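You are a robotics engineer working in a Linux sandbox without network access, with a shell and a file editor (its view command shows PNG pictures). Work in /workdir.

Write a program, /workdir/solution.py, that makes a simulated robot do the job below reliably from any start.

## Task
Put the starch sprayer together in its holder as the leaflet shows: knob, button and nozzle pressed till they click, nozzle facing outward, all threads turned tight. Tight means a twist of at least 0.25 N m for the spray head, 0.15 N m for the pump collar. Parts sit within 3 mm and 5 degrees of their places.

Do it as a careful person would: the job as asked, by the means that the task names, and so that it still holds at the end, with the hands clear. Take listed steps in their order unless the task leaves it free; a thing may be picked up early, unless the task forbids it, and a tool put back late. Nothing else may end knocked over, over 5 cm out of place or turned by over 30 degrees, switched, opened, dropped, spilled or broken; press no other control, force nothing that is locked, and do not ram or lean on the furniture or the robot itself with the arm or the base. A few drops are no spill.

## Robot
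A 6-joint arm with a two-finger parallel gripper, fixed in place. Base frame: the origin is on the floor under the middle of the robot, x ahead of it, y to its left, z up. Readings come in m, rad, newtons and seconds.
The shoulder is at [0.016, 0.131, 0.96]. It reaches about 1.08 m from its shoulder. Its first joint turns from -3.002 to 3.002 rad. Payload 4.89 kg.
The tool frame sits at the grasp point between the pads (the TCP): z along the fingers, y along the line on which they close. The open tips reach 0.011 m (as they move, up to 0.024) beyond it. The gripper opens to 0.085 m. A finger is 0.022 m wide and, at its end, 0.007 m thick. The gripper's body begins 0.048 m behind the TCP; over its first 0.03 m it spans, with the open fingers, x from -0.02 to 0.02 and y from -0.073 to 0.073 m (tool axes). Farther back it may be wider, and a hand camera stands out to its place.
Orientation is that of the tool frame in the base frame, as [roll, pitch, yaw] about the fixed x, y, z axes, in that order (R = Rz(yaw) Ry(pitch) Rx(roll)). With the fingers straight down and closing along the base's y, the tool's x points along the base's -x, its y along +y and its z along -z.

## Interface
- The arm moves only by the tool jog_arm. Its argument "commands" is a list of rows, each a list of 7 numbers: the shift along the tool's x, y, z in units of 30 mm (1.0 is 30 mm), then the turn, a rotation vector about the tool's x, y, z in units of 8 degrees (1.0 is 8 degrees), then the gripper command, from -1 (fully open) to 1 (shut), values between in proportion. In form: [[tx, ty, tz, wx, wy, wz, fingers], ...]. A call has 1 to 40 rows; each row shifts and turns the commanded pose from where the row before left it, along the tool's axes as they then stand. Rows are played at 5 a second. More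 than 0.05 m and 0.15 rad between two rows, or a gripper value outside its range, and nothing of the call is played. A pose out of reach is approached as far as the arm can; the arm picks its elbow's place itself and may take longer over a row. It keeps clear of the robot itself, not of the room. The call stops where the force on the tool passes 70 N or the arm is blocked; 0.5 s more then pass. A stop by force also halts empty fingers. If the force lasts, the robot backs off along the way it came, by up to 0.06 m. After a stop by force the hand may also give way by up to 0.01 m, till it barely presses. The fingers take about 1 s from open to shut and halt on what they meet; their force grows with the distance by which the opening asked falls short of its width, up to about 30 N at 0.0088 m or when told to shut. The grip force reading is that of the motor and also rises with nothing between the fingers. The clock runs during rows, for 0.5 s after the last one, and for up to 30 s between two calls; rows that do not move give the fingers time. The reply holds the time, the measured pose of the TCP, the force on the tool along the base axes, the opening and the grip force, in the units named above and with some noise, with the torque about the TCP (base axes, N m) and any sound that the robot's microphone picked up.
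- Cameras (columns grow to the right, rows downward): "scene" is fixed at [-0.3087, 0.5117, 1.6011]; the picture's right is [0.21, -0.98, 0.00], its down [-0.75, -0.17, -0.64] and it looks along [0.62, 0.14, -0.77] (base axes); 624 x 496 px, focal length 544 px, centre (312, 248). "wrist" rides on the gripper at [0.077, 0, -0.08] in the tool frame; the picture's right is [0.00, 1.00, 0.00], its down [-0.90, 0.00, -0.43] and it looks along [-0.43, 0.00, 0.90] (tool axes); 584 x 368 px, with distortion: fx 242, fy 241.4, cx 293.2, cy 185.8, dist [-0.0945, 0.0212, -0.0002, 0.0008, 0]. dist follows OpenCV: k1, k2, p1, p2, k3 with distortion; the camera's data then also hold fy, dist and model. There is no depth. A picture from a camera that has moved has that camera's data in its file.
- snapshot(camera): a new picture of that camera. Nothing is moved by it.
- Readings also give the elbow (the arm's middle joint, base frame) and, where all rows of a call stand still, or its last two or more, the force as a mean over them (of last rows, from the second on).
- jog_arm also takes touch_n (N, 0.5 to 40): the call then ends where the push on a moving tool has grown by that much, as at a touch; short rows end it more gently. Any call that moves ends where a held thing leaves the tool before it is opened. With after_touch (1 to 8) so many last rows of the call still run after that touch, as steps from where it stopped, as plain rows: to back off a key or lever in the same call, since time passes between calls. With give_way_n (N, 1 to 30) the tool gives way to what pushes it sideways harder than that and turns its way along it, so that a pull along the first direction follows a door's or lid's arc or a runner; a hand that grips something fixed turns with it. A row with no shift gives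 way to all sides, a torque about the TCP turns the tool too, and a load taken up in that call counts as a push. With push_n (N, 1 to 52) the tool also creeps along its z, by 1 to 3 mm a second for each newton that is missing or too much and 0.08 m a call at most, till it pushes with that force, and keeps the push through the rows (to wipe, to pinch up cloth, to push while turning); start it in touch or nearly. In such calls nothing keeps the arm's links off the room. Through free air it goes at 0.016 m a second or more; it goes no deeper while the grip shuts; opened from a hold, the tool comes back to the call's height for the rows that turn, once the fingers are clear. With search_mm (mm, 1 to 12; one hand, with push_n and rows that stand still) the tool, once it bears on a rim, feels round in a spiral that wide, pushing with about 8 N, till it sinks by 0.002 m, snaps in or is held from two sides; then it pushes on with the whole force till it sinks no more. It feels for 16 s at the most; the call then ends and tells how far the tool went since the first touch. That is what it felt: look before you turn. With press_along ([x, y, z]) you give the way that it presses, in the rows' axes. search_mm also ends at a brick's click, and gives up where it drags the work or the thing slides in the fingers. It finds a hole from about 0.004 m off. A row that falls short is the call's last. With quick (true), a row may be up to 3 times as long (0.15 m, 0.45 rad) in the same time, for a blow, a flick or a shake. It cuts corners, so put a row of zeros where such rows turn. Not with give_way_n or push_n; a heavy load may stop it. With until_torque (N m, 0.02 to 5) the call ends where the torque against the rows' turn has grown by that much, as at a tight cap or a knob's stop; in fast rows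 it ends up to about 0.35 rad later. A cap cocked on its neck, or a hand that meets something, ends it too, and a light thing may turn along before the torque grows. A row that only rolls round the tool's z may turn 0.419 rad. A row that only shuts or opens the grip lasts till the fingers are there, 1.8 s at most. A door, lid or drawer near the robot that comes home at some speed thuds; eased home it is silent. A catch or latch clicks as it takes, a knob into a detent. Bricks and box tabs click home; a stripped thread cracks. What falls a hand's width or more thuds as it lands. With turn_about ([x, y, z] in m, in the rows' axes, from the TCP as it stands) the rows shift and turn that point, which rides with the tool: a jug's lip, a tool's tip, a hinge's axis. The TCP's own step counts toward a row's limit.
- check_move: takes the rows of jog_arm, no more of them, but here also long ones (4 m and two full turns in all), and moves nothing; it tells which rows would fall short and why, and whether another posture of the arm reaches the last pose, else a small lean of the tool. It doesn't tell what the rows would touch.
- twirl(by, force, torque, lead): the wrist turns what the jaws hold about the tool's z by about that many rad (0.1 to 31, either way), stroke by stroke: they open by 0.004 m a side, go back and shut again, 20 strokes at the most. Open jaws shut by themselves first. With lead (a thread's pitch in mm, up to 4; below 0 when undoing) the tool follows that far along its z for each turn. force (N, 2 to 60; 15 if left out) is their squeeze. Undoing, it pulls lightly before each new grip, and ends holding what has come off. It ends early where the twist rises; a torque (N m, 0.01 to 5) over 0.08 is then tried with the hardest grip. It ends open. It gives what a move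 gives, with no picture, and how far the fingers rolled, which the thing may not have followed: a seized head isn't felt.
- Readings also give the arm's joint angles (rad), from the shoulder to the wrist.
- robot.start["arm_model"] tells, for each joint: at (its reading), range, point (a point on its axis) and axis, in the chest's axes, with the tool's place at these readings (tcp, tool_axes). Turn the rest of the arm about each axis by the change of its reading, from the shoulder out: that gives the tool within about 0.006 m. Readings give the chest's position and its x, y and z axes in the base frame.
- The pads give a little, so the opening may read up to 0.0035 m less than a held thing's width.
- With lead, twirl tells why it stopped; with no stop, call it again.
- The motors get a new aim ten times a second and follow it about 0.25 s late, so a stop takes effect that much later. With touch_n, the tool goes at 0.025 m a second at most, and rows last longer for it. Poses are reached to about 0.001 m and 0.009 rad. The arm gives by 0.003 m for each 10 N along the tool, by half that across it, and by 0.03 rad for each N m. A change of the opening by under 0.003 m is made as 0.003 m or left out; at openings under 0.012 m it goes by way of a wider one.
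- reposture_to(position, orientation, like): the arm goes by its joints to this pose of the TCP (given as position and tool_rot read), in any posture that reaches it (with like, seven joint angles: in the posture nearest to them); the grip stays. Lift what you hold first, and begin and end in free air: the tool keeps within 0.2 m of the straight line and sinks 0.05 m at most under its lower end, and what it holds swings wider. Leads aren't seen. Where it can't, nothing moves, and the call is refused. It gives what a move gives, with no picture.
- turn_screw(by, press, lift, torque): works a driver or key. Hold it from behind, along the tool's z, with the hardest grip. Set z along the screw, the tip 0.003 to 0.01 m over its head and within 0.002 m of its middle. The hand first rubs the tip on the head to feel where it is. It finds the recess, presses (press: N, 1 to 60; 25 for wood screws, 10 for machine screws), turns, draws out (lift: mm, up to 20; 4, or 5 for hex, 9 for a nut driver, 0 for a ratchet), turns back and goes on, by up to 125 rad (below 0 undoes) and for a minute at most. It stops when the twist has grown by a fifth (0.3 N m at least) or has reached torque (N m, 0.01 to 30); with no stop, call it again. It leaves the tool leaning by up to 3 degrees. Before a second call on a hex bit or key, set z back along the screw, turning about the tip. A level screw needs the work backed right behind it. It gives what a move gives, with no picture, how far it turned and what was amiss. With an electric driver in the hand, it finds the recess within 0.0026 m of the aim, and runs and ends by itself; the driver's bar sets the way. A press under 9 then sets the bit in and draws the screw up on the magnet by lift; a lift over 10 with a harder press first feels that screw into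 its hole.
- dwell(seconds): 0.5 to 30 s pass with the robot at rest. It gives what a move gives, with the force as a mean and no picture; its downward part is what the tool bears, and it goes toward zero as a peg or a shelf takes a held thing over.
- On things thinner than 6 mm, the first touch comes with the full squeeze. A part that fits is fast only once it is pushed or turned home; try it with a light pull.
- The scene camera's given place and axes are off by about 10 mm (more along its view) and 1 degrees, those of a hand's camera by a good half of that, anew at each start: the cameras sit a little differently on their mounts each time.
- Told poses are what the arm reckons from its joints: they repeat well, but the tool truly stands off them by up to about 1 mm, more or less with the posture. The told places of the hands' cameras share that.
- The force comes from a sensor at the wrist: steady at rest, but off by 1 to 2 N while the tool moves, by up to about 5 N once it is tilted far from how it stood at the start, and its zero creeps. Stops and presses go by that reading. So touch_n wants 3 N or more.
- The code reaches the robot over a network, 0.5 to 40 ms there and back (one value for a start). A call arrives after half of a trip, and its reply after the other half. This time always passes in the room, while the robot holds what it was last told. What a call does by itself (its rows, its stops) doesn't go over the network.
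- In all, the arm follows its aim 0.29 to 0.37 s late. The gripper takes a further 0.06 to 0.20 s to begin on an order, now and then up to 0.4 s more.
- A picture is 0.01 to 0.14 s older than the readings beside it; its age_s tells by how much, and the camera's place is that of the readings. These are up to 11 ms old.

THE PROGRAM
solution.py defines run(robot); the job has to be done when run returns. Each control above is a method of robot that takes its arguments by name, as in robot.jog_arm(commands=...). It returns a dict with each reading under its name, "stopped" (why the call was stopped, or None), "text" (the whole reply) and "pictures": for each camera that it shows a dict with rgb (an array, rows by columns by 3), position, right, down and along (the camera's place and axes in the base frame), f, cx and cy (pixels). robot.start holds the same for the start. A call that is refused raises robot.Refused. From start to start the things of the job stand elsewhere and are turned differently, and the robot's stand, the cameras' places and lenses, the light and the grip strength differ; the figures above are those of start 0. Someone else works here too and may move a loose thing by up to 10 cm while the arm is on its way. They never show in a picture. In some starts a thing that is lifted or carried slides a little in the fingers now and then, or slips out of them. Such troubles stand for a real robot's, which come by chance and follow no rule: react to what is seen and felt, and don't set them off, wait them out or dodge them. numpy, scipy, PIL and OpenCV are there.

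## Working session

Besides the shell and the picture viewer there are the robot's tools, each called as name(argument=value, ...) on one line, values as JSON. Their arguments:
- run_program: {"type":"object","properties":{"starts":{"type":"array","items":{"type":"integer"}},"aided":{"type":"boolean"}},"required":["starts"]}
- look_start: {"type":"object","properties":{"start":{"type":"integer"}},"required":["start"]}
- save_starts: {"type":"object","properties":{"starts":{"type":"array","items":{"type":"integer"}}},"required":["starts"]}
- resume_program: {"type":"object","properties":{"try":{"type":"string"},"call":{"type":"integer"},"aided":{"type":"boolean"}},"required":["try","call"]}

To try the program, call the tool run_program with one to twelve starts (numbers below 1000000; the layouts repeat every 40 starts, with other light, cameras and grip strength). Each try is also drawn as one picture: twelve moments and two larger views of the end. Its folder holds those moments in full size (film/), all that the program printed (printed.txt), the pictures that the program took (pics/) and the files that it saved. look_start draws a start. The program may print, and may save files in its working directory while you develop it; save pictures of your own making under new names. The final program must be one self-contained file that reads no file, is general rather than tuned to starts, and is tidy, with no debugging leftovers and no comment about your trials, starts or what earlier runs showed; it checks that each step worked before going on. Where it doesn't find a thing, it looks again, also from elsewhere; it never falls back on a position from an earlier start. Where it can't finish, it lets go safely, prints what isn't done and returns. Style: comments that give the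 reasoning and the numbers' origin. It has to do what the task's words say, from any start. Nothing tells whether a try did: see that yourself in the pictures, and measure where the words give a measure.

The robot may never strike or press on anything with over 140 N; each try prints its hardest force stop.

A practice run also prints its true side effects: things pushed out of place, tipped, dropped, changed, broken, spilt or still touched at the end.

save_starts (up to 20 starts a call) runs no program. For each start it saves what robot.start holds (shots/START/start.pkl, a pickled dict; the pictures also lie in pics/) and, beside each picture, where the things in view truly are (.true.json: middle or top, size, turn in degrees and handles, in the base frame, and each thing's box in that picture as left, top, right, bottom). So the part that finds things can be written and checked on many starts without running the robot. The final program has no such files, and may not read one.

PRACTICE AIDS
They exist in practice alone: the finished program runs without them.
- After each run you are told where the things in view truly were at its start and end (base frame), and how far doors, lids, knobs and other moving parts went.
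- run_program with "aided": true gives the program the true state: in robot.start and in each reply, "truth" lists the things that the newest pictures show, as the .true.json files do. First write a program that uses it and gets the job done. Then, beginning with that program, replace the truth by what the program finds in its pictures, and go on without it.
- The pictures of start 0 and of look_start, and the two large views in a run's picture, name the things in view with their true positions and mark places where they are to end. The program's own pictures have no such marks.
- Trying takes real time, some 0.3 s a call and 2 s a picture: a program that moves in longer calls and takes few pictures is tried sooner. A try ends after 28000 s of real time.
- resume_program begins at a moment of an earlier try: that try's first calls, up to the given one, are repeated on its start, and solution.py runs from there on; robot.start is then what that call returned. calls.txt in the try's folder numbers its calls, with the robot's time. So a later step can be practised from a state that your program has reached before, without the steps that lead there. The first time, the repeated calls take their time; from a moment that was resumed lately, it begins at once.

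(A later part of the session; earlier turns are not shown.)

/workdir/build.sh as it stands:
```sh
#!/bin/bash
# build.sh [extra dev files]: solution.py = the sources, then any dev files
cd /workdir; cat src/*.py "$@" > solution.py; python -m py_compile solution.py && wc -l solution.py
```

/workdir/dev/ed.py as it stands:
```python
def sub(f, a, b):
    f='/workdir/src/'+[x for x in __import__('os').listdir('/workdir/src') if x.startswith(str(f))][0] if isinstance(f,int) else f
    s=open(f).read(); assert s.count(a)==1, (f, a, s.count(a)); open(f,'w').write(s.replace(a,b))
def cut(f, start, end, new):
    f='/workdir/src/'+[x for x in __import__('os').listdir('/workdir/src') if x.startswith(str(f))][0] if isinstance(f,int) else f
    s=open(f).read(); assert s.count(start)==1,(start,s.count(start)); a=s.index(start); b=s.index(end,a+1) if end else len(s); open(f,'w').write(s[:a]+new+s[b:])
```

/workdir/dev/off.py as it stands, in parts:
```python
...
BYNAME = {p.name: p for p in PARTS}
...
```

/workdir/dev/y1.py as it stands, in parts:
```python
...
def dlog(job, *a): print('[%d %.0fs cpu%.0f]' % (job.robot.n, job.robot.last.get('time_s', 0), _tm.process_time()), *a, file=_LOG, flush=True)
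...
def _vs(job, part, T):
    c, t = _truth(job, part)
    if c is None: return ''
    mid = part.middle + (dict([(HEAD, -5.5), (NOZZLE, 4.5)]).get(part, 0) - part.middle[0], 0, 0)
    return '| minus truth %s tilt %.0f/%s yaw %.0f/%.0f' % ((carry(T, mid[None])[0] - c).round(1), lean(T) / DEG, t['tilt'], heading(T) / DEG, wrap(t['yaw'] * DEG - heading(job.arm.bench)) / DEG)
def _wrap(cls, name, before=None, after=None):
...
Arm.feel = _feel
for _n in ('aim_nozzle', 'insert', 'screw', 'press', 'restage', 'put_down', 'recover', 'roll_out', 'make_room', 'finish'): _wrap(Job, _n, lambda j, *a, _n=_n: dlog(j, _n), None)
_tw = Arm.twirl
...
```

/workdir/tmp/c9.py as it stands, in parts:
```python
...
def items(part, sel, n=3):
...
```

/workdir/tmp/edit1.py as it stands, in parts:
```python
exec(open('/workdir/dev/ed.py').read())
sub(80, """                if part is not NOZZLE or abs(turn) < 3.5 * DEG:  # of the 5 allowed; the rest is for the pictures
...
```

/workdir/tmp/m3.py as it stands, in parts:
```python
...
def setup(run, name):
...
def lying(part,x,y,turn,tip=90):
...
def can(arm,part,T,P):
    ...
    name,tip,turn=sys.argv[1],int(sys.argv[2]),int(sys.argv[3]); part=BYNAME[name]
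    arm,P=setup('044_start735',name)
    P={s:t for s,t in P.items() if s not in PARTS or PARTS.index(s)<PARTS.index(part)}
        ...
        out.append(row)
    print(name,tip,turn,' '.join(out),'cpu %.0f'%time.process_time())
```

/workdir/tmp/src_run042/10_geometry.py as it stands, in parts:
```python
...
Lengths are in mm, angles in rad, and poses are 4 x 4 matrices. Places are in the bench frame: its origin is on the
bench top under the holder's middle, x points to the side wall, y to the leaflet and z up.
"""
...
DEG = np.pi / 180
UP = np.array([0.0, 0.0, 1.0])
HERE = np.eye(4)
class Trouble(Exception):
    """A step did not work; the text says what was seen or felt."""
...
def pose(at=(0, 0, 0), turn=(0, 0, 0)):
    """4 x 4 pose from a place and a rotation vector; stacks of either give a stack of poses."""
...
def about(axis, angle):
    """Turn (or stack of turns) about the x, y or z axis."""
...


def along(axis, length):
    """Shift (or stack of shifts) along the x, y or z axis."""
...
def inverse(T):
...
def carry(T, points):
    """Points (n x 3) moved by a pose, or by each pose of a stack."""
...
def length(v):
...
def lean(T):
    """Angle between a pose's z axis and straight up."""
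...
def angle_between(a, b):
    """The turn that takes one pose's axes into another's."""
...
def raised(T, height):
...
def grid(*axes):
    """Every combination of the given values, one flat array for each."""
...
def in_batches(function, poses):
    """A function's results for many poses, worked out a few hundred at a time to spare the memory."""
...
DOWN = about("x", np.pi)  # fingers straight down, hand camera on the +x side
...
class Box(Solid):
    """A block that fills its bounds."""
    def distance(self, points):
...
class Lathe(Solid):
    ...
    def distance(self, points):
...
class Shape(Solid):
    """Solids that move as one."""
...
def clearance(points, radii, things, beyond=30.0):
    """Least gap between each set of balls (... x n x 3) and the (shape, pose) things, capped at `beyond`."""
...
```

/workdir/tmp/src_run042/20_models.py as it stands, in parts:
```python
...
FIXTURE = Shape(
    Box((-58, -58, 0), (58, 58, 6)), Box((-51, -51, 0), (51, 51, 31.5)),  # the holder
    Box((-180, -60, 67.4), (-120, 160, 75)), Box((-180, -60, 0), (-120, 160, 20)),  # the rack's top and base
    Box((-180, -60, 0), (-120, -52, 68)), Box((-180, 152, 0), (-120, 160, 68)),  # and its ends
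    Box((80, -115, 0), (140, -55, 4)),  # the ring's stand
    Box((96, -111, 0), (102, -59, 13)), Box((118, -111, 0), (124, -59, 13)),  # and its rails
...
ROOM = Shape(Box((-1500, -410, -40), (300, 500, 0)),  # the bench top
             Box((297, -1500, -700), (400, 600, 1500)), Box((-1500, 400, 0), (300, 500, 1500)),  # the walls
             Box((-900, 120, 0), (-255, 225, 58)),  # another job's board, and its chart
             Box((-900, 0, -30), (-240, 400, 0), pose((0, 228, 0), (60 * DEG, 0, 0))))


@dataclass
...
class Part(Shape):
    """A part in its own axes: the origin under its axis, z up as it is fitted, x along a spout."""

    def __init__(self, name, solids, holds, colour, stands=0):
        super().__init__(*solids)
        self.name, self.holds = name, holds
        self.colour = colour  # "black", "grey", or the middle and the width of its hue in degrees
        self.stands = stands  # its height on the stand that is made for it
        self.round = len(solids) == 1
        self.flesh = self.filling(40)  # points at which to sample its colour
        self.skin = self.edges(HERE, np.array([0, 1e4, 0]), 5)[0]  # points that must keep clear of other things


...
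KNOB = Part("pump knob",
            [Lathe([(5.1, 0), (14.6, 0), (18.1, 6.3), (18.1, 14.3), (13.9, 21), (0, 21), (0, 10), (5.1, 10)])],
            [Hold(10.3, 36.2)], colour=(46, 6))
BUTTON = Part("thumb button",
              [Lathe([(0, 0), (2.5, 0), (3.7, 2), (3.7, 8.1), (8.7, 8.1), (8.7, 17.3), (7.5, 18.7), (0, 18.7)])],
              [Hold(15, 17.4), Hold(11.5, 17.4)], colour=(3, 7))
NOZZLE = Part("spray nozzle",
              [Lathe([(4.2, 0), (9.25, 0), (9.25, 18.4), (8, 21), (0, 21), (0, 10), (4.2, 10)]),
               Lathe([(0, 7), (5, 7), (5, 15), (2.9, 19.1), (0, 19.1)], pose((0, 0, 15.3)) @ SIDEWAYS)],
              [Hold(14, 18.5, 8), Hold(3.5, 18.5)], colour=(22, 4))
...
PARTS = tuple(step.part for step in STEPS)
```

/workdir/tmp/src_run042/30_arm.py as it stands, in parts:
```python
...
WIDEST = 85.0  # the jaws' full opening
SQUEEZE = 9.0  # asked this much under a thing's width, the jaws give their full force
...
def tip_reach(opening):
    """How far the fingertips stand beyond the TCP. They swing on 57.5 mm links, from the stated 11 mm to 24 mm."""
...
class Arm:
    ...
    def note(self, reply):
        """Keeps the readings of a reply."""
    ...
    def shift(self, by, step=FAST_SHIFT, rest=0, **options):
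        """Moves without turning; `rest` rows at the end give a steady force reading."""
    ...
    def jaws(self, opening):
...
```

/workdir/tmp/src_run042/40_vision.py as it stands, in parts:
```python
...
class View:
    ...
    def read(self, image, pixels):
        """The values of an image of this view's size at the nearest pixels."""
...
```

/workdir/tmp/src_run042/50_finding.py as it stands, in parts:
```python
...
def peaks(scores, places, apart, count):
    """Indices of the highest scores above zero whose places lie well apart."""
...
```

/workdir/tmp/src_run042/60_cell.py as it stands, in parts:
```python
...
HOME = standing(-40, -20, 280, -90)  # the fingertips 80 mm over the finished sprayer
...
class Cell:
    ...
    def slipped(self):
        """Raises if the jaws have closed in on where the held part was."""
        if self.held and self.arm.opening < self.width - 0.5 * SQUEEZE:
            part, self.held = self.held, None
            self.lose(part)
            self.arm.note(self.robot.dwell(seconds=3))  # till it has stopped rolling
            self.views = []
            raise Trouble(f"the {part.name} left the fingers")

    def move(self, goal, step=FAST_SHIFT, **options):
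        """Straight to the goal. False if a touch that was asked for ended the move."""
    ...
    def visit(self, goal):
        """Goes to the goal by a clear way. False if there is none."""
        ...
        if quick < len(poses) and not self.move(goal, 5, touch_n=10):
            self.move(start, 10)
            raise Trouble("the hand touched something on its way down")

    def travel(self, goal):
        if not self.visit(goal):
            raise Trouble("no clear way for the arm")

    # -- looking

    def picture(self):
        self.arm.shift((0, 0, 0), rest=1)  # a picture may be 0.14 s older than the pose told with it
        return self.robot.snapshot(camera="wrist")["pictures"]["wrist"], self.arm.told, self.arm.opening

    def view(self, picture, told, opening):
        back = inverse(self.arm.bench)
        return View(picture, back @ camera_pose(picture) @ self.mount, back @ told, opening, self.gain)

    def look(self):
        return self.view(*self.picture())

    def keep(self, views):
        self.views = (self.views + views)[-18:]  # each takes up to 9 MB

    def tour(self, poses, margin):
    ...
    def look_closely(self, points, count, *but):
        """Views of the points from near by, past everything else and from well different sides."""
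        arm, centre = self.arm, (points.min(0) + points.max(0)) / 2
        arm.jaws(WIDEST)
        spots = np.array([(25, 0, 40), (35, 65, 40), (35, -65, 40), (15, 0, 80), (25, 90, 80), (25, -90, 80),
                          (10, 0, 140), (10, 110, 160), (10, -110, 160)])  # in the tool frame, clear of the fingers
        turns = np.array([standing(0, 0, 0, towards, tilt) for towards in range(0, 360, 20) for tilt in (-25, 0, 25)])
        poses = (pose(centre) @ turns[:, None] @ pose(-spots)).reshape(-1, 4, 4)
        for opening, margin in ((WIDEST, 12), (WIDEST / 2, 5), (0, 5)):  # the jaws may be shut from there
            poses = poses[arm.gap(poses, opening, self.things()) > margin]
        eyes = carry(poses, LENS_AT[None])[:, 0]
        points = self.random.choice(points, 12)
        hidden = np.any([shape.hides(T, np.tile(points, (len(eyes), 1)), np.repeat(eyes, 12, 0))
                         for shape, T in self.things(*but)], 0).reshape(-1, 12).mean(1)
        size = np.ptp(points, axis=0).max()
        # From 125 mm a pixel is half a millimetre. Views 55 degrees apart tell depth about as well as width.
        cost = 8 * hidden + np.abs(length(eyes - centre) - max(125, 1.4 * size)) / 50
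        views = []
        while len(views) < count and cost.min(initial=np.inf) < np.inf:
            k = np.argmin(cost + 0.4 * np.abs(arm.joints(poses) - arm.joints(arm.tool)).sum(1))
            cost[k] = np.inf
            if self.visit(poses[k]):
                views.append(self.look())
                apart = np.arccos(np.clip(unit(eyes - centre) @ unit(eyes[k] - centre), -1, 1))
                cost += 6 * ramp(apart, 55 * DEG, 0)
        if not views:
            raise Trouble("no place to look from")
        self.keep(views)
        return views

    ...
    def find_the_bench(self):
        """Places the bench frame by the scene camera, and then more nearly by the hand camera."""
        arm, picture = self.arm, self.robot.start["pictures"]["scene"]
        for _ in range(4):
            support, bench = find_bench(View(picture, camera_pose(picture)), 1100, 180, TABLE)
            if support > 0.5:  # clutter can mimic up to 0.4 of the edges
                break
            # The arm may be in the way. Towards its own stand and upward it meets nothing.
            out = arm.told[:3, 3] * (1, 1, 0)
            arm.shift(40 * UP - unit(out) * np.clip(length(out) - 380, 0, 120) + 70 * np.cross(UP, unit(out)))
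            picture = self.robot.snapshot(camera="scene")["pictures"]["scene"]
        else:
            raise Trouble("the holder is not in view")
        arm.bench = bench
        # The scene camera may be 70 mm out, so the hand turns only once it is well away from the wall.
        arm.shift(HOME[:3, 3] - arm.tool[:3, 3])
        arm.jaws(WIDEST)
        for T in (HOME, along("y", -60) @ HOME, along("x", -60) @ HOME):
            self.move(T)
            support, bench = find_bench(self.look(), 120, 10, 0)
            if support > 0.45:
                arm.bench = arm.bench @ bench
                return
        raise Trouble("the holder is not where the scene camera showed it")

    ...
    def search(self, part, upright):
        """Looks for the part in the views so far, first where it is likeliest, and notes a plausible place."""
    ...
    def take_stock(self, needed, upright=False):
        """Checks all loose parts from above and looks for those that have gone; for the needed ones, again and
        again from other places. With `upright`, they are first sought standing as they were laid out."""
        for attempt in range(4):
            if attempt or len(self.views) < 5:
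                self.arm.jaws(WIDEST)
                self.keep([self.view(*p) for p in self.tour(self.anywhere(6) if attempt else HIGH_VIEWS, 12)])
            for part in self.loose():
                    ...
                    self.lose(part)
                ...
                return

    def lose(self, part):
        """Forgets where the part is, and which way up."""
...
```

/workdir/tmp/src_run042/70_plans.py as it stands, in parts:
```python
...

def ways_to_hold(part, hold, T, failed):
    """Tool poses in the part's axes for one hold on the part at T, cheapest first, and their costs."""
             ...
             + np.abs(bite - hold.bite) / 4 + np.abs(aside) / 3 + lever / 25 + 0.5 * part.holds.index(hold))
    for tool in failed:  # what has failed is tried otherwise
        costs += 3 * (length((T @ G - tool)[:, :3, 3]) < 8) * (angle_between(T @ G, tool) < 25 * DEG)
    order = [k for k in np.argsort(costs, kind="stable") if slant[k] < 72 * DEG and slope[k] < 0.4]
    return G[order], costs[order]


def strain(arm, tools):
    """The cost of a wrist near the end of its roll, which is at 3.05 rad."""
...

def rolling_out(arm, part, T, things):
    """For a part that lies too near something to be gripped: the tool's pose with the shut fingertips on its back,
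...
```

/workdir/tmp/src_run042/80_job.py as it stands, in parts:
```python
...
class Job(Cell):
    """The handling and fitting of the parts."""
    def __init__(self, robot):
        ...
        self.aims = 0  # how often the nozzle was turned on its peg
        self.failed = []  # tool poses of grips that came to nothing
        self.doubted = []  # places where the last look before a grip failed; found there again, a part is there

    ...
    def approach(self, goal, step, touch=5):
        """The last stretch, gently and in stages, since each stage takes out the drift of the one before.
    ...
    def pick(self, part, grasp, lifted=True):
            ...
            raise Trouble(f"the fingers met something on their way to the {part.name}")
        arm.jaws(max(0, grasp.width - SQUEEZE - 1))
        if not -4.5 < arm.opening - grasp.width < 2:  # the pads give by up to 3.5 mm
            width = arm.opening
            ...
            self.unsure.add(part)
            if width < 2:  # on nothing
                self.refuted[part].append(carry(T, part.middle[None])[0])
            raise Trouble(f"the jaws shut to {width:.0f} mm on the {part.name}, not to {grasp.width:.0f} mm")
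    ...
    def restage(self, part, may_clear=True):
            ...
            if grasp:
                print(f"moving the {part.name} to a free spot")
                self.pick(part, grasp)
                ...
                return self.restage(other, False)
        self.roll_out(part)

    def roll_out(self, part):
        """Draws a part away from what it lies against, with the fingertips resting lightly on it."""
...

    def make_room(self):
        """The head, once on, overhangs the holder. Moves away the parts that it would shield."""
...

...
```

```bash
cd /workdir; cat > tmp/edit2.py <<'EOF'
exec(open('/workdir/dev/ed.py').read())
cut(70, "def rolling_out(", None, '''def open_ways(part, T, things):
    """Level directions in which the part can be moved; first those that lead to the most room for a hand over it."""
    ways = about("z", np.arange(0, 360, 15) * DEG)[:, :3, 0]
    walls = [(BOUNDS if shape is ROOM else shape, at) for shape, at in things]
    shifts = np.multiply.outer(np.arange(10, 115, 15.0), ways)[:, :, None]
    free = np.cumprod(clearance(carry(T, part.flesh) + shifts, 0, walls) > 0, 0)
    column = carry(T, part.middle[None]) + np.outer((0, 50, 100), UP)  # up to the head's handle
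    room = np.sum(free * clearance(column + shifts, 0, walls, 70), 0)
    return ways[peaks(room - 0.3 * room.max(), ways, 0.2, 8)]


def fingertips(turns):
    """The corners of the shut fingers' end, from the TCP, for each of the tool's orientations."""
    return carry(turns, np.column_stack(grid((-11, 11), (-7, 7), [tip_reach(0)])))


def from_behind(part, T, way):
    """Tool poses with the shut fingertips low down behind the part, and strokes that push it 30 mm along the way."""
    behind, bearing, tilt, spin = grid((4, 12), np.arange(0, 360, 30) * DEG, np.arange(0, 41, 10) * DEG,
                                       np.arange(0, 360, 15) * DEG)
    turns = about("z", bearing) @ about("y", tilt) @ about("z", spin) @ DOWN
    tips, skin, middle = fingertips(turns), carry(T, part.skin), carry(T, part.middle[None])[0]
    places = middle - tips.mean(1)
    places += np.outer((skin @ way).min() - behind - (tips @ way).max(1) - places @ way, way)
    places[:, 2] = 0.6 * middle[2] + 0.4 * skin[:, 2].min() - tips[..., 2].min(1)  # under its middle, lest it jam
    return pose(places) @ turns, np.outer(behind + 30, way)


def on_its_back(part, T, way):
    """Tool poses with the shut fingertips on top of the part, and strokes that roll or slide it along the way."""
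    middle = carry(T, part.middle[None])[0]
    body = middle + np.column_stack(grid(np.arange(-20, 21.0), np.arange(-20, 21.0), np.arange(0, 56.0)))
    body = body[part.distance(carry(inverse(T), body)) < 0.3]
    back = body[np.argmax(body[:, 2] - 0.3 * length((body - middle)[:, :2]))]
    # A rolling part goes half as fast as the tips, so they start as far behind its back as they can.
    behind, tilt, spin = grid((4, 8, 12, 18), np.arange(0, 51, 10) * DEG, np.arange(4) * np.pi / 2)
    turns = about("z", np.arctan2(way[1], way[0])) @ about("y", tilt) @ about("z", spin) @ DOWN
    tips = fingertips(turns)
    tools = pose(back - np.outer(behind + (tips @ way).min(1), way) - np.outer(tips[..., 2].min(1), UP)) @ turns
    return tools, np.outer(2 * behind + 6, way)


def drawing_out(arm, part, T, things):
    """For a part that lies too near something to be gripped: where the tool starts, its stroke towards the open, and
    whether it is to bear on the part meanwhile. None if the hand has no room even for that."""
    if carry(T, part.middle[None])[0, 2] > 100:  # it lies on the bottle, which would be dragged along
        return None
    for way, manner in ((way, manner) for way in open_ways(part, T, things) for manner in (from_behind, on_its_back)):
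        tools, strokes = manner(part, T, way)
        gaps, ends = np.full(len(tools), np.inf), pose(strokes) @ tools
        checks = [(tools, [(part, T)] * (manner is from_behind)), (ends, []), (pose(strokes / 2) @ tools, []),
                  (raised(tools, 25), []), (raised(ends, 25), [])]
        for poses, more in checks:
            left = gaps > 1.5
            if left.any():
                gap = in_batches(partial(arm.gap, opening=0, things=things + more), poses[left])
                gaps[left] = np.minimum(gaps[left], gap)
        costs = lean(tools @ DOWN) / (15 * DEG) + 6 / gaps.clip(min=1) + strain(arm, tools)
        costs -= length(strokes) / 8 * (manner is on_its_back)
        if gaps.max() > 1.5:
            chosen = np.argmin(np.where(gaps > 1.5, costs, np.inf))
            return tools[chosen], strokes[chosen], manner is on_its_back
    return None
''')
sub(20, '''             Box((-900, 0, -30), (-240, 400, 0), pose((0, 228, 0), (60 * DEG, 0, 0))))
''', '''             Box((-900, 0, -30), (-240, 400, 0), pose((0, 228, 0), (60 * DEG, 0, 0))))
BOUNDS = Shape(*ROOM.solids[1:], Box((-1500, -900, 0), (300, -400, 200)))  # of where a part may lie, with the edge
''')
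cut(80, "    def roll_out(self, part):", "    def make_room(", '''    def draw_out(self, part):
        """Moves a part towards the open with the shut fingertips, from behind or resting lightly on it."""
        arm, plan = self.arm, drawing_out(self.arm, part, self.places[part], self.things(part))
        if plan is None:
            raise Trouble(f"the hand can't get at the {part.name}")
        print(f"drawing the {part.name} into the open")
        tool, stroke, bears = plan
        arm.jaws(0)
        self.travel(raised(tool, 25))
        self.views = []
        self.unsure.add(part)
        if bears:
            self.approach(raised(tool, -8), 1.5, touch=3)
            arm.shift(stroke, step=3, push_n=4, press_along=(-arm.tool[2, :3]).tolist())
        elif self.approach(tool, 3):
            arm.shift(stroke, step=2, touch_n=5)  # slowly, so that a round part doesn't roll far
        self.places[part] = pose((arm.tool - tool)[:3, 3] * (0.7, 0.7, 0)) @ self.places[part]
        arm.shift(25 * UP, step=12)

''')
sub(80, "        self.roll_out(part)\n", "        self.draw_out(part)\n")
sub(80, """            if width < 2:  # on nothing
""", """            if width < shut + 2:  # on nothing
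""")
sub(80, """        arm.jaws(max(0, grasp.width - SQUEEZE - 1))
""", """        shut = max(0, grasp.width - SQUEEZE - 1)
        arm.jaws(shut)
""")
EOF
python tmp/edit2.py; sed -i "s/'roll_out'/'draw_out'/" dev/y1.py; awk 'length>120' src/*.py
cat > tmp/m4.py <<'EOF'
import sys; args=sys.argv[1:]; __name__='x'
exec(open('/workdir/tmp/m3.py').read())
name,tip,turn=args[0],int(args[1]),int(args[2]); part=BYNAME[name]
arm,P=setup('044_start735',name)
P={s:t for s,t in P.items() if s not in PARTS or PARTS.index(s)<PARTS.index(part)}
things=list(P.items()); out=[]
for x in (-108,-95,-82,-69):
    row=''
    for y in range(-60,61,20):
        T=lying(part,x,y,turn,tip)
        if clearance(carry(T,part.skin),0,[(FIXTURE,HERE)])<0: row+='   ##  '; continue
        p=drawing_out(arm,part,T,things)
        row+='   XX  ' if p is None else '%s%4.0f/%1.0f'%('pb'[p[2]],np.arctan2(p[1][1],p[1][0])/DEG,lean(p[0]@DOWN)/DEG/10)
        row+=''
    out.append(row)
print(name,tip,turn,'cpu %.0f'%time.process_time()); print('\n'.join(out))
EOF
export OMP_NUM_THREADS=1 OPENBLAS_NUM_THREADS=1; for a in "90 45" "90 90"; do timeout 550 python tmp/m4.py "thumb button" $a & done; wait
```

```text
thumb button 90 45 cpu 6
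p-120/3b -75/5b  75/4b  75/5b  60/4b  60/4b  45/4
p-120/2p-120/4p  90/3b  75/4b  75/3p  75/3p  60/2
p-135/2p-120/4b-105/5p  90/4p  90/2p  75/2p  60/1
   ##     ##     ##     ##     ##     ##  p  60/1
thumb button 90 90 cpu 8
p-120/3b -75/5b  75/4b  75/5b  60/4b  60/4b  45/4
p-120/2p-120/4p  90/3b  75/4b  75/3p  75/3p  60/2
p-135/3p-120/3b-105/5p  90/4p  90/4p  75/2p  60/1
b-135/2b-135/3b-120/4b-105/5p  90/3p  90/2p  60/1
```

```bash
cd /workdir; cat > dev/y5.py <<'EOF'

# ======================= drops the small parts into the gap beside the holder, again and again
_rng = np.random.default_rng()
_print = print
def print(*a, file=None, **k): _print(*a, file=_LOG, flush=True)
class _Next(BaseException): pass
_left = {KNOB: 2, BUTTON: 6, NOZZLE: 4}
_ins = Job.insert
def _insert(j, step):
    part = step.part
    if _left.get(part, 0) > 0 and j.held:
        _left[part] -= 1
        x, y = _rng.uniform(-100, -72), _rng.uniform(-45, 45)
        b, t, s = grid(np.arange(0, 360, 30) * DEG, np.arange(0, 41, 10) * DEG, np.arange(0, 360, 30) * DEG)
        turns = about('z', b) @ about('y', t) @ about('z', s) @ DOWN
        mid = carry(j.grip, part.middle[None])[0]
        for z in range(30, 220, 10):
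            tools = pose((x, y, z)) @ turns @ pose(-mid)
            g = np.min([j.arm.gap(p, w, j.things(), carry(j.grip, part.skin)) for p, w in ((tools, j.width + 8), (raised(tools, 30), j.width + 8), (raised(tools, 70), j.width + 8))], 0)
            ok = [k for k in np.argsort(t - g / 100) if g[k] > 5][:3]
            if any(j.visit(tools[k]) for k in ok): break
        dlog(j, '#### DROP', part.name, np.round([x, y, z]))
        j.arm.jaws(j.width + 8); j.held = None; j.lose(part); j.views = []
        j.arm.shift(30 * UP, step=10); j.arm.note(j.robot.dwell(seconds=3))
        raise _Next
    _ins(j, step)
Job.insert = _insert
_fp = Job.fit_part
def _fit(j, step):
    while True:
        try: return _fp(j, step)
        except _Next: pass
Job.fit_part = _fit
_run2 = run
def run(robot):
    _run2(robot); _print('left', list(_left.values()))
EOF
./build.sh dev/spy.py dev/y1.py dev/y5.py
```

```text
2150 solution.py
```

run_program(starts=[735,720,726,729,738], aided=true)

```text
start 735: the program ran to its end; ended at 2860 s after 1249 calls; force stops 0; side effects: sp head is still touched; picture: runs/045_start735/film.png
truly, at the start (base frame, m): dip tube middle [0.093, 0.532, 0.791], turned 170.0 degrees; sealing ring middle [0.255, 0.575, 0.756], turned 0.0 degrees; pump barrel middle [-0.007, 0.49, 0.785], turned -76.0 degrees; pump plunger middle [-0.005, 0.78, 0.8], turned 0.0 degrees; spray head middle [0.28, 0.732, 0.765], turned -41.0 degrees; pump collar middle [0.266, 0.467, 0.749], turned -42.0 degrees; pump knob middle [0.323, 0.63, 0.75], turned -8.0 degrees; thumb button middle [0.052, 0.604, 0.749], turned -8.0 degrees; spray nozzle middle [0.11, 0.784, 0.75], turned -18.0 degrees; brown lead middle [-0.23, 0.653, 0.743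]; yellow lead middle [-0.355, 0.654, 0.743]; brown plug middle [-0.196, 0.726, 0.746], turned 0.0 degrees; blue plug middle [-0.13, 0.726, 0.746], turned 0.0 degrees; brown plug middle [-0.264, 0.726, 0.746], turned 0.0 degrees
truly, at the end (base frame, m): spray head middle [0.142, 0.653, 0.87], turned 0.0 degrees; pump collar middle [0.148, 0.651, 0.892], turned -35.0 degrees; pump knob middle [0.149, 0.649, 0.921], turned 77.0 degrees; spray nozzle middle [0.11, 0.784, 0.75], turned -18.0 degrees; starch bottle middle [0.146, 0.657, 0.807], turned 1.0 degrees; blue plug middle [-0.13, 0.726, 0.746], turned 0.0 degrees; leaflet middle [0.135, 0.944, 0.873], turned -5.0 degrees; brown plug middle [-0.196, 0.726, 0.746], turned 0.0 degrees; brown lead middle [-0.23, 0.653, 0.743]; brown plug middle [-0.264, 0.726, 0.746], turned 0.0 degrees; yellow plug middle [-0.321, 0.726, 0.746], turned 0.0 degrees; yellow lead middle [-0.355, 0.654, 0.743]
left [0, 2, 4]

start 720: the program ran to its end; ended at 5285 s after 2501 calls; force stops 0; side effects: none; picture: runs/045_start720/film.png
truly, at the start (base frame, m): dip tube middle [0.217, 0.594, 0.791], turned -116.0 degrees; sealing ring middle [0.305, 0.675, 0.756], turned 0.0 degrees; pump barrel middle [0.14, 0.903, 0.785], turned 106.0 degrees; pump plunger middle [0.045, 0.88, 0.8], turned 0.0 degrees; spray head middle [0.256, 0.886, 0.765], turned -10.0 degrees; pump collar middle [0.39, 0.767, 0.749], turned 13.0 degrees; pump knob middle [0.41, 0.641, 0.75], turned -19.0 degrees; thumb button middle [0.112, 0.564, 0.749], turned -69.0 degrees; spray nozzle middle [0.325, 0.787, 0.75], turned 32.0 degrees; starch bottle middle [0.195, 0.76, 0.803], turned 0.0 degrees
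truly, at the end (base frame, m): spray head middle [0.189, 0.76, 0.867], turned 0.0 degrees; pump collar middle [0.195, 0.76, 0.889], turned 8.0 degrees; pump knob middle [0.195, 0.759, 0.919], turned -94.0 degrees; thumb button middle [0.145, 0.76, 0.87], turned 138.0 degrees; spray nozzle middle [0.254, 0.759, 0.883], turned 0.0 degrees; starch bottle middle [0.195, 0.76, 0.803], turned -1.0 degrees; blue plug middle [-0.08, 0.826, 0.746], turned 0.0 degrees; leaflet middle [0.188, 1.061, 0.873], turned 2.0 degrees; brown plug middle [-0.146, 0.826, 0.746], turned 0.0 degrees; brown lead middle [-0.18, 0.753, 0.743]
left [0, 0, 0]

start 726: the program ran to its end; ended at 4126 s after 1755 calls; force stops 0; side effects: none; picture: runs/045_start726/film.png
truly, at the start (base frame, m): dip tube middle [0.391, 0.3, 0.791], turned -102.0 degrees; sealing ring middle [0.66, 0.161, 0.756], turned -44.0 degrees; pump barrel middle [0.435, 0.467, 0.785], turned -7.0 degrees; pump plunger middle [0.619, 0.484, 0.8], turned -45.0 degrees; spray head middle [0.801, 0.298, 0.765], turned 104.0 degrees; pump collar middle [0.583, 0.094, 0.749], turned 0.0 degrees; pump knob middle [0.739, 0.199, 0.75], turned 31.0 degrees; thumb button middle [0.556, 0.231, 0.749], turned -64.0 degrees; spray nozzle middle [0.778, 0.159, 0.75], turned -166.0 degrees; brown lead middle [0.37, 0.554, 0.743]; yellow lead middle [0.282, 0.643, 0.743]; brown plug middle [0.397, 0.629, 0.746], turned -45.0 degrees; yellow plug middle [0.357, 0.669, 0.746], turned -45.0 degrees; brown plug middle [0.445, 0.581, 0.746], turned -45.0 degrees; yellow plug middle [0.309, 0.718, 0.746], turned -45.0 degrees
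truly, at the end (base frame, m): spray head middle [0.637, 0.297, 0.867], turned -45.0 degrees; pump collar middle [0.641, 0.293, 0.889], turned 4.0 degrees; pump knob middle [0.641, 0.293, 0.919], turned -126.0 degrees; thumb button middle [0.558, 0.367, 0.749], turned -136.0 degrees; spray nozzle middle [0.778, 0.159, 0.75], turned -166.0 degrees; starch bottle middle [0.641, 0.293, 0.803], turned -45.0 degrees; blue plug middle [0.492, 0.534, 0.746], turned -45.0 degrees; leaflet middle [0.84, 0.524, 0.873], turned -46.0 degrees; brown plug middle [0.445, 0.581, 0.746], turned -45.0 degrees; brown lead middle [0.37, 0.554, 0.743]
left [0, 0, 4]

start 729: the program ran to its end; ended at 2074 s after 989 calls; force stops 0; side effects: none; picture: runs/045_start729/film.png
truly, at the start (base frame, m): dip tube middle [0.049, 0.857, 0.791], turned -177.0 degrees; sealing ring middle [0.355, 0.625, 0.756], turned 0.0 degrees; pump barrel middle [0.273, 0.836, 0.785], turned -53.0 degrees; pump plunger middle [0.095, 0.83, 0.8], turned 0.0 degrees; spray head middle [0.39, 0.767, 0.765], turned -7.0 degrees; pump collar middle [0.187, 0.816, 0.749], turned -1.0 degrees; pump knob middle [0.309, 0.52, 0.75], turned 72.0 degrees; thumb button middle [0.195, 0.886, 0.749], turned -37.0 degrees; spray nozzle middle [0.144, 0.604, 0.75], turned 128.0 degrees
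truly, at the end (base frame, m): pump plunger middle [0.245, 0.711, 0.864], turned -18.0 degrees; spray head middle [0.24, 0.711, 0.867], turned 0.0 degrees; pump collar middle [0.245, 0.711, 0.889], turned -35.0 degrees; pump knob middle [0.164, 0.732, 0.758], turned -58.0 degrees; thumb button middle [0.195, 0.886, 0.749], turned -37.0 degrees; spray nozzle middle [0.144, 0.604, 0.75], turned 128.0 degrees; starch bottle middle [0.245, 0.711, 0.803], turned 0.0 degrees; blue plug middle [-0.03, 0.776, 0.746], turned 0.0 degrees; leaflet middle [0.265, 1.029, 0.873], turned 0.0 degrees; brown plug middle [-0.096, 0.776, 0.746], turned 0.0 degrees; brown lead middle [-0.13, 0.703, 0.743]
left [0, 6, 4]

start 738: the program ran to its end; ended at 5933 s after 2570 calls; force stops 0; side effects: none; picture: runs/045_start738/film.png
truly, at the start (base frame, m): dip tube middle [0.757, 0.382, 0.791], turned 69.0 degrees; sealing ring middle [0.732, 0.088, 0.756], turned -43.0 degrees; pump barrel middle [0.652, 0.492, 0.785], turned 3.0 degrees; pump plunger middle [0.689, 0.414, 0.8], turned -45.0 degrees; spray head middle [0.863, 0.248, 0.765], turned -31.0 degrees; pump collar middle [0.904, 0.119, 0.749], turned -1.0 degrees; pump knob middle [0.594, 0.15, 0.75], turned -175.0 degrees; thumb button middle [0.523, 0.238, 0.749], turned 168.0 degrees; spray nozzle middle [0.717, 0.332, 0.75], turned -154.0 degrees
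truly, at the end (base frame, m): spray head middle [0.707, 0.228, 0.867], turned -44.0 degrees; pump collar middle [0.711, 0.224, 0.889], turned 1.0 degrees; pump knob middle [0.711, 0.223, 0.919], turned 74.0 degrees; thumb button middle [0.675, 0.259, 0.87], turned 113.0 degrees; spray nozzle middle [0.656, 0.315, 0.748], turned 52.0 degrees; starch bottle middle [0.711, 0.224, 0.803], turned -45.0 degrees; blue plug middle [0.563, 0.464, 0.746], turned -45.0 degrees; leaflet middle [0.913, 0.46, 0.873], turned -47.0 degrees; brown plug middle [0.516, 0.511, 0.746], turned -45.0 degrees; brown lead middle [0.44, 0.483, 0.743]
left [0, 0, 3]
```

```bash
cd /workdir
cat > tmp/s1.py <<'EOF'
"""s1.py RUN: one line per injected drop"""
import sys,re
t=open(f'runs/{sys.argv[1]}/dev.txt').read().split('#### DROP')[1:]
for k,seg in enumerate(t):
    L=seg.splitlines(); name=L[0].split()[1]; out=[]
    for l in L[1:]:
        m=re.search(r'\[(\d+) .*inspect \w+ '+name+r' (\S+) (\S+) .*tilt (\d+)/',l)
        if m: out.append('(%d,%d/%s)'%(float(m[2]),float(m[3]),m[4]))
        elif 'drawing' in l: out.append('D')
        elif 'moving the' in l: out.append('M'+(l.split()[3][0] if name not in l else ''))
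        elif ' held ' in l: out.append('h')
        elif l.startswith('the ') or l.startswith('as it') or l.startswith('no '):
            out.append({'jaws':'!jaws','fingers':'!met','hand':'!X' if 'get at' in l else '!touch','arm':'!arm'}.get(l.split()[1], '!gone' if 'not where' in l else '!under' if 'under the' in l else 'OK' if 'is fitted' in l else '!slip' if 'left the' in l else '!'+l[:22]))
            if out[-1]=='OK': break
    s=' '.join(out); s=re.sub(r'(\([^)]*\) !X )\1+',r'\1* ',s)
    print(k,name,re.search(r'\[(\d+) ',L[1]+L[2]+L[3])[1],s[:int(sys.argv[2]) if len(sys.argv)>2 else 400])
EOF
for r in 735 720 726 729 738; do echo == $r; python tmp/s1.py 045_start$r 330; done
```

```text
== 735
0 knob 417 (-99,31/177) D (-98,38/175) M h (-7,-221/90) h
1 knob 530 (-71,154/90) h (0,0/1) OK
2 button 627 (-89,-26/179) D (-98,-59/178) M h (9,-229/95) h
3 button 740 (-91,30/133) M h (16,-221/179) M h (9,-226/95) h
4 button 864 (-90,43/177) M h (20,-229/179) M h (10,-232/95) h
5 button 989 (-63,20/95) D !no place to look from !no place to look from !no place to look from !no place to look from !no place to look from !no place to look from !no place to look from (-79,15/155) M !jaws (-60,14/93) D !no clear way for the a (-60,14/93) D !no clear way for the a (-60,14/92) D !no clear way for the a (-60,14/93) D !no cl
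== 720
0 knob 396 (-96,-36/0) h
1 knob 449 (-83,-22/174) D (-93,-61/176) M h (128,-247/91) h h (1,0/1) OK
2 button 610 (-79,-25/96) D (-80,-20/164) D (-84,-47/94) M h (-80,-250/0) h
3 button 748 (-93,11/179) D (-93,8/177) D (-94,6/179) D (-94,-23/95) D (-94,2/94) D (-93,30/175) D (-90,42/177) M h (20,-231/177) M h (14,-240/94) h
4 button 1023 (-116,-72/177) M h (-102,-251/50) h
5 button 1111 (-78,57/177) M !no clear way for the a (-77,57/178) M h (19,-230/178) M h (-71,-242/92) h
6 button 1247 (-94,6/176) D (-94,-18/89) D (-94,8/95) D (-91,20/13) !jaws (-91,20/14) D (-91,29/178) D (-86,60/177) M h (20,-230/180) M h (-92,-260/52) h
7 button 1556 (-107,-20/14) D !no clear way for the a (-105,-20/15) D !no clear way for the a (-105,-20/15) D !no clear way for the a (-105,-19/15) D !no clear way for the a (-104,-19/16) D (-108,-39/147) D (-112,-52/141) D (-113,-53/146) D (-112,-53/151) M !jaws (-108,-53/164) M h (-87,-243/95) h h (-51,0/3) OK
8 nozzle 1883 (-100,-27/91) D (-107,-38/91) D (-112,-46/91) D (-111,-52/91) D (-125,-85/91) M h (14,-232/0) h
9 nozzle 2070 (-92,-17/91) D (-95,9/96) D !no clear way for the a (-95,10/88) M h (31,-234/90) M h (13,-228/0) h
10 nozzle 2252 (15,150/179) M h (0,-212/9) h
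11 nozzle 2348 (-73,-10/0) D (-87,-34/0) D (-90,-34/0) M h (17,-227/0) h (54,0/3) OK
== 726
0 knob 386 (-100,25/0) D (-89,65/0) h
1 knob 461 (-225,149/91) h (-1,0/3) OK
2 button 559 (-100,0/176) D (-95,25/94) D (-94,29/53) D (-94,40/17) !jaws (-95,40/17) !jaws (-94,40/22) !jaws (-88,42/13) !jaws (-92,43/171) M !jaws (-91,45/172) M !no clear way for the a (-91,45/174) M h (22,-222/154) M h (-78,-252/177) M h (9,-231/95) h
3 button 1023 (-110,-37/94) M h (14,-223/93) h
4 button 1110 (-88,-12/179) D (-97,-42/178) M !met (-96,-42/178) M h (10,-229/95) h
5 button 1262 (-98,-21/177) D (-100,-54/176) M h (19,-229/178) M h (9,-232/96) h
6 button 1414 (-60,50/93) h
7 button 1467 (-113,-7/172) D !no clear way for the a (-113,-7/167) D !no clear way for the a (-113,-8/164) D !no clear way for the a (-113,-8/163) D !no clear way for the a (-112,-8/164) D !no clear way for the a (-112,-8/164) D !no clear way for the a (-113,-7/163) D !no clear way for the a (-112,-6/168) D !no clear way for the a (-112,-7/1
== 729
0 knob 403 !gone (-88,-5/91) D (-89,11/92) D (-94,48/177) M h M h (26,-239/91) h
1 knob 652 (-97,2/137) D (-86,22/24) D !no clear way for the a (-72,28/92) D !no clear way for the a (-72,28/91) D !no clear way for the a (-72,28/92) D !no clear way for the a (-72,28/91) D !no clear way for the a (-72,28/91) D !no clear way for the a (-72,27/91) D !no clear way for the a (-72,28/92) D !no clear way for the a (-72,28/92) 
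== 738
0 knob 385 (-90,27/0) D (-90,20/0) D (-94,-8/0) D (-94,-35/0) h
1 knob 515 (-79,-22/0) D (-91,-62/0) h h (0,0/2) OK
2 button 638 (-95,14/16) D (-94,-23/54) D (-95,-63/0) h
3 button 744 (-72,31/147) M h (22,-227/177) M h (26,-238/93) h
4 button 872 (-78,15/177) D (-80,-5/178) D (-92,-45/178) M !met (-92,-45/177) M h (11,-220/92) h
5 button 1052 (-77,0/178) D (-77,3/176) D (-77,2/178) D (-77,3/178) D (-76,2/177) D (-76,6/178) D (-75,6/178) D (-75,6/177) D (-75,7/177) D (-76,7/178) D (-75,7/178) D (-75,7/178) D (-75,-15/177) D (-76,-46/178) M h (20,-229/178) M h (8,-230/93) h
6 button 1514 (-63,-17/97) D (-63,-17/94) D (-63,-16/94) D (-63,-16/96) D (-63,-17/95) D (-63,-16/94) D (-63,-5/19) D (-73,-2/153) D (-65,-16/93) D (-72,-19/152) D (-71,-22/130) D (-81,-19/35) D (-84,-18/165) D (-105,-45/153) D (-97,-66/94) M h (24,-237/94) h
7 button 1981 (-76,38/178) M !met (-76,37/177) M h (20,-230/178) M h (23,-239/95) h (-49,-1/6) OK
8 nozzle 2189 (-103,4/91) D (-99,22/168) D (-115,19/92) D !no clear way for the a (-115,20/93) D !no clear way for the a (-114,20/93) D !no clear way for the a (-114,20/92) D !no clear way for the a (-115,20/93) D !no clear way for the a (-115,20/93) D !no clear way for the a (-115,20/93) D !no clear way for the a (-114,20/93) D (-109,25/137)
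```

```bash
cd /workdir; for r in 735 720 726 729 738; do grep -h -B4 -E "pick TROUBLE the (jaws|fingers)" runs/045_start$r/dev.txt | grep -E "inspect|pick (thumb|spray|pump)|approach|TROUBLE" | sed -E 's/  */ /g; s/ [0-9]+s cpu[0-9]+//; s/inspect thumb button/I/; s/minus truth/-T/; s/ yaw.*//; s/pick thumb button//; s/pick TROUBLE the //; s/on the thumb.*//; s/ something.*//' | awk -v r=$r '{printf "%s ", $0} /jaws|fingers/{print " <" r}'; done | cut -c1-260; grep -n -A22 "DROP" runs/045_start735/dev.txt | tail -22 | sed -E 's/  */ /g; s/ [0-9]+s cpu[0-9]+//' | cut -c1-130 | head -12
```

```text
[1041]  tilt 25 cost 14.2 open 35 w 17 [1052] approach True [ 0.1 -0.4 -0.5] F [-1.7 -1.1 0.1] [1055] jaws shut to 20 mm   <735
[1322] approach False [-0. -0. 8.5] F [-2.5 -0.6 0.7] [1343] I -91.8 20.3 -1.5 8.1 -13.6 -117.0 q 0.35 | -T [ 0.7 3. -2.3] tilt 13/93 [1343]  tilt 13 cost 9.2 open 23 w 17 [1354] approach True [-0.5 0.3 0.5] F [-0.7 -0.4 -1.7] [1357] jaws shut to 12 mm   <720
[1715]  tilt 19 cost 15.7 open 23 w 17 [1724] approach True [ 0.1 -0.5 0. ] F [-0.6 0.5 -1.8] [1727] jaws shut to 20 mm   <720
[630] approach False [ 0.5 -0.2 3.9] F [ 0.2 -0.5 0.8] [650] I -94.1 40.3 -0.6 3.7 16.8 50.5 q 0.42 | -T [-0.7 2.8 -0.5] tilt 17/54 [650]  tilt 11 cost 4.9 open 28 w 17 [658] approach True [-0.7 -0.2 0.3] F [-0.2 -0.2 1.3] [661] jaws shut to 12 mm   <726
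[678] I -95.0 40.4 -3.4 -23.0 -7.7 -165.0 q 0.55 | -T [-1.1 1.3 -4.3] tilt 17/93 [678]  tilt 10 cost 6.4 open 23 w 17 [685] approach True [-0.1 0.3 0.1] F [-0.1 -0.6 0.5] [688] jaws shut to 20 mm   <726
[724] I -94.9 40.6 -3.9 -26.4 -15.3 -151.3 q 0.54 | -T [-0.8 1.4 -5.1] tilt 22/93 [724]  tilt 14 cost 7.3 open 23 w 17 [732] approach True [-0.5 0.2 0.5] F [ 0.1 -0.1 -0.3] [735] jaws shut to 12 mm   <726
[771] I -88.4 42.7 -0.3 9.5 -16.8 -165.0 q 0.35 | -T [-1. 2.8 -1. ] tilt 13/93 [771]  tilt 13 cost 5.6 open 35 w 17 [780] approach True [ 0.7 -0.3 0.2] F [ 0.1 -0.6 -0.2] [783] jaws shut to 12 mm   <726
[819]  tilt 9 cost 13.1 open 28 w 17 [826] approach True [ 0.5 -0.1 -0.1] F [ 0.2 -0.5 0.2] [829] jaws shut to 20 mm   <726
[1152]  tilt 62 cost 15.4 open 23 w 17 [1159] approach False [ 0.8 -2.7 0.8] F [-1.2 -0.4 2.6] [1160] fingers met  <726
[941]  tilt 62 cost 15.5 open 35 w 17 [948] approach False [ 1.4 -5.5 1.8] F [-1.6 -0.4 0.5] [949] fingers met  <738
[1995]  tilt 10 cost 9.7 open 23 w 17 [2004] approach False [-4. 2.2 21.1] F [0.3 0.1 1.3] [2005] fingers met  <738
[2407] pick spray nozzle tilt 19 cost 14.4 open 24 w 18 [2416] approach True [ 0.3 -0.4 0.4] F [ 1.1 -0.1 1.8] [2419] jaws shut to 9 mm on the spray nozzle, not to 18 mm  <738
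201-[989] stock 6 button:-79,12,18/149
202-[1006] inspect thumb button -63.0 20.0 10.0 29.0 -90.5 13.1 q 0.66 | minus truth [ 0.7 -0.5 -0.4] tilt 95/93 yaw -91/-66
203-[1006] restage
204-[1006] draw_out
205-drawing the thumb button into the open
206-[1013] approach False [-0.3 0.4 5.3] F [ 1. -0.6 2.9]
207-[1016] inspect TROUBLE no place to look from
208-no place to look from
209-[1016] recover
210-[1017] stock 0 button:-65,30,10/95
211-[1018] inspect TROUBLE no place to look from
212-no place to look from
```

```bash
cd /workdir; cat > tmp/edit3.py <<'EOF'
exec(open('/workdir/dev/ed.py').read())
cut(70, "def open_ways(", None, '''def open_ways(part, T, things):
    """Level directions in which the part can be moved, each with a cost: the less room it leads to for a hand over
    the part, the more."""
    ways = about("z", np.arange(0, 360, 15) * DEG)[:, :3, 0]
    walls = [(BOUNDS if shape is ROOM else shape, at) for shape, at in things]
    shifts = np.multiply.outer(np.arange(10, 115, 15.0), ways)[:, :, None]
    free = np.cumprod(clearance(carry(T, part.flesh) + shifts, 0, walls) > 0, 0)
    column = carry(T, part.middle[None]) + np.outer((0, 50, 100), UP)  # up to the head's handle
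    room = np.sum(free * clearance(column + shifts, 0, walls, 70), 0)
    return [(ways[k], 12 * (1 - room[k] / room.max())) for k in peaks(room - 0.3 * room.max(), ways, 0.2, 8)]


def fingertips(turns):
    """The corners of the shut fingers' end, from the TCP, for each of the tool's orientations."""
    return carry(turns, np.column_stack(grid((-11, 11), (-7, 7), [tip_reach(0)])))


def from_behind(part, T, way):
    """Tool poses with the shut fingertips low down behind the part, strokes that push it along the way, and costs."""
    behind, far, bearing, tilt, spin = grid((4, 12), (25, 50), np.arange(0, 360, 30) * DEG,
                                            np.arange(0, 51, 10) * DEG, np.arange(0, 360, 15) * DEG)
    turns = about("z", bearing) @ about("y", tilt) @ about("z", spin) @ DOWN
    tips, skin, middle = fingertips(turns), carry(T, part.skin), carry(T, part.middle[None])[0]
    places = middle - tips.mean(1)
    places += np.outer((skin @ way).min() - behind - (tips @ way).max(1) - places @ way, way)
    places[:, 2] = 0.6 * middle[2] + 0.4 * skin[:, 2].min() - tips[..., 2].min(1)  # under its middle, lest it jam
    return pose(places) @ turns, np.outer(behind + far, way), tilt / (20 * DEG) - far / 10


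def on_its_back(part, T, way):
    """Tool poses with the shut fingertips on top of the part, strokes that roll or slide it along, and costs."""
    middle = carry(T, part.middle[None])[0]
    body = middle + np.column_stack(grid(np.arange(-20, 21.0), np.arange(-20, 21.0), np.arange(0, 56.0)))
    body = body[part.distance(carry(inverse(T), body)) < 0.3]
    back = body[np.argmax(body[:, 2] - 0.3 * length((body - middle)[:, :2]))]
    # A rolling part goes half as fast as the tips, so they start as far behind its back as they can.
    behind, tilt, spin = grid((4, 8, 12, 18), np.arange(0, 51, 10) * DEG, np.arange(4) * np.pi / 2)
    turns = about("z", np.arctan2(way[1], way[0])) @ about("y", tilt) @ about("z", spin) @ DOWN
    tips = fingertips(turns)
    tools = pose(back - np.outer(behind + (tips @ way).min(1), way) - np.outer(tips[..., 2].min(1), UP)) @ turns
    return tools, np.outer(2 * behind + 6, way), 2 + tilt / (15 * DEG) - behind / 4


def way_to(tool):
    """The stops on the way in to a tight place, from outside along the fingers, to 8 mm over the tool's pose."""
    return [raised(tool, 8) @ along("z", -back) for back in (90, 60, 30, 0)]


def drawing_out(arm, part, T, things, failed):
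    """For a part that lies too near something to be gripped: where the tool starts, its stroke towards the open, and
    whether it is to bear on the part meanwhile. None if the hand has no room even for that."""
    if carry(T, part.middle[None])[0, 2] > 100:  # it lies on the bottle, which would be dragged along
        return None
    chosen, enough = None, np.inf
    for way, cost in open_ways(part, T, things):
        for manner in (from_behind, on_its_back):
            tools, strokes, costs = manner(part, T, way)
            costs += cost + strain(arm, tools) + 3 * tried(tools, failed)
            stops, ends, gaps = way_to(tools), pose(strokes) @ tools, np.full(len(tools), np.inf)
            before = [tools, *stops, *(raised(stops[0], height) for height in (30, 60, 90, 120))]
            after = [ends, raised(ends, 8), pose(strokes / 3) @ tools, pose(2 * strokes / 3) @ tools]
            checks = [(poses, things + [(part, T)] * (manner is from_behind)) for poses in before]
            for poses, obstacles in checks + [(poses, things) for poses in after]:
                left = (gaps > 1.5) & (costs < enough)
                if left.any():
                    gap = in_batches(partial(arm.gap, opening=0, things=obstacles), poses[left])
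                    gaps[left] = np.minimum(gaps[left], gap)
            costs = np.where(gaps > 1.5, costs + 6 / gaps.clip(min=1), np.inf)
            k = np.argmin(costs)
            if costs[k] < enough:
                chosen, enough = (tools[k], strokes[k], manner is on_its_back), costs[k]
    return chosen
''')
sub(70, '''def ways_to_hold(part, hold, T, failed):''', '''def tried(tools, failed):
    """How often each tool pose, or one much like it, has come to nothing. What has failed is tried otherwise."""
    return sum((length((tools - tool)[:, :3, 3]) < 8) & (angle_between(tools, tool) < 25 * DEG) for tool in failed)


def ways_to_hold(part, hold, T, failed):''')
sub(70, '''    for tool in failed:  # what has failed is tried otherwise
        costs += 3 * (length((T @ G - tool)[:, :3, 3]) < 8) * (angle_between(T @ G, tool) < 25 * DEG)
''', '''    costs += 3 * tried(T @ G, failed)
''')
cut(80, "    def draw_out(self, part):", "    def make_room(", '''    def draw_out(self, part):
        """Moves a part towards the open with the shut fingertips, from behind or resting lightly on it."""
        arm, plan = self.arm, drawing_out(self.arm, part, self.places[part], self.things(part), self.failed)
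        if plan is None:
            raise Trouble(f"the hand can't get at the {part.name}")
        print(f"drawing the {part.name} into the open")
        tool, stroke, bears = plan
        outside, *_, over = way_to(tool)
        self.failed.append(tool)  # which only matters if the part stays where it is
        arm.jaws(0)
        self.travel(outside)
        self.views = []
        self.unsure.add(part)
        if self.approach(over, 5):
            if bears:
                self.approach(raised(tool, -8), 1.5, touch=3)
                arm.shift(stroke, step=3, push_n=4, press_along=(-arm.tool[2, :3]).tolist())
            elif self.approach(tool, 3):
                arm.shift(stroke, step=2, touch_n=5)  # slowly, so that a round part doesn't roll far
            self.places[part] = pose((arm.tool - tool)[:3, 3] * (0.7, 0.7, 0)) @ self.places[part]
            arm.shift((over - arm.tool)[2, 3] * UP, step=5)
            self.move(over, 8)  # the way in is the one way out that is known to be clear
        self.move(outside, 12)

''')
sub(80, "self.failed = []  # tool poses of grips that came to nothing", "self.failed = []  # tool poses of grips and strokes that came to nothing")
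sub(60, '''    # -- looking

''', '''    # -- looking

    def open_wide(self):
        """Opens the jaws out of the camera's way. The hand first leaves a place that is too tight for that."""
        if any(self.arm.gap(self.arm.tool[None], opening, self.things()) < 1 for opening in (WIDEST / 2, WIDEST)):
            self.travel(HOME)
        self.arm.jaws(WIDEST)

''')
sub(60, '''(points.min(0) + points.max(0)) / 2
        arm.jaws(WIDEST)
''', '''(points.min(0) + points.max(0)) / 2
        self.open_wide()
''')
sub(60, '''                self.arm.jaws(WIDEST)
                self.keep(''', '''                self.open_wide()
                self.keep(''')
EOF
python tmp/edit3.py; awk 'length>120' src/*.py; sed -i 's/drawing_out(arm,part,T,things)/drawing_out(arm,part,T,things,[])/; s/for x in (-108,-95,-82,-69)/for x in (-113,-100,-88,-76,-63)/; s/\[(FIXTURE,HERE)\])<0/[(FIXTURE,HERE)])<-4/' tmp/m4.py; sed -i "s|np.arctan2(p\[1\]\[1\],p\[1\]\[0\])/DEG,lean(p\[0\]@DOWN)/DEG/10)|np.arctan2(p[1][1],p[1][0])/DEG,lean(p[0]@DOWN)/DEG/10)+':%2.0f '%length(p[1])|; s/'   XX  '/'   XX      '/; s/'   ##  '/'   ##      '/" tmp/m4.py
export OMP_NUM_THREADS=1 OPENBLAS_NUM_THREADS=1; timeout 550 python tmp/m4.py "thumb button" 90 90 & timeout 550 python tmp/m4.py "pump knob" 90 90 & wait
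```

```text
pump knob 90 90 cpu 37
   ##         ##         ##         ##         ##         ##         ##      
p-120/3:62 p-105/4:62 b -90/0:42 b  75/2:42 b  75/2:42 b  60/2:30 b  45/3:42 
p-120/2:62 p-120/3:37 p  90/4:62 p  90/4:37 b  75/2:42 b  75/1:42 p  75/1:62 
b-135/0:42 b-120/1:42 b-105/2:42 p  90/5:54 b  90/2:42 p  75/2:62 p  75/1:62 
p -30/3:62    ##         ##         ##         ##         ##      p  60/1:54 
thumb button 90 90 cpu 82
p-120/5:62 b -30/4:14 b -45/5:14    XX         XX      b  30/4:14 b  30/4:30 
p-120/3:54 p-105/5:62 p  90/3:29 b  75/3:30 b  75/3:30 p  75/2:54 p  75/2:54 
p-120/2:54 p-120/4:62 p-105/5:62 p  90/4:29 p  75/3:62 p  75/3:62 p  60/1:54 
b-135/2:42 b-120/3:42 p 105/4:54 p  90/4:29 p  90/3:54 p  75/2:54 p  75/1:54 
b-150/0:22 b-135/1:14    XX         XX      b 105/2:14 b  90/2:42 p  60/2:62 
```

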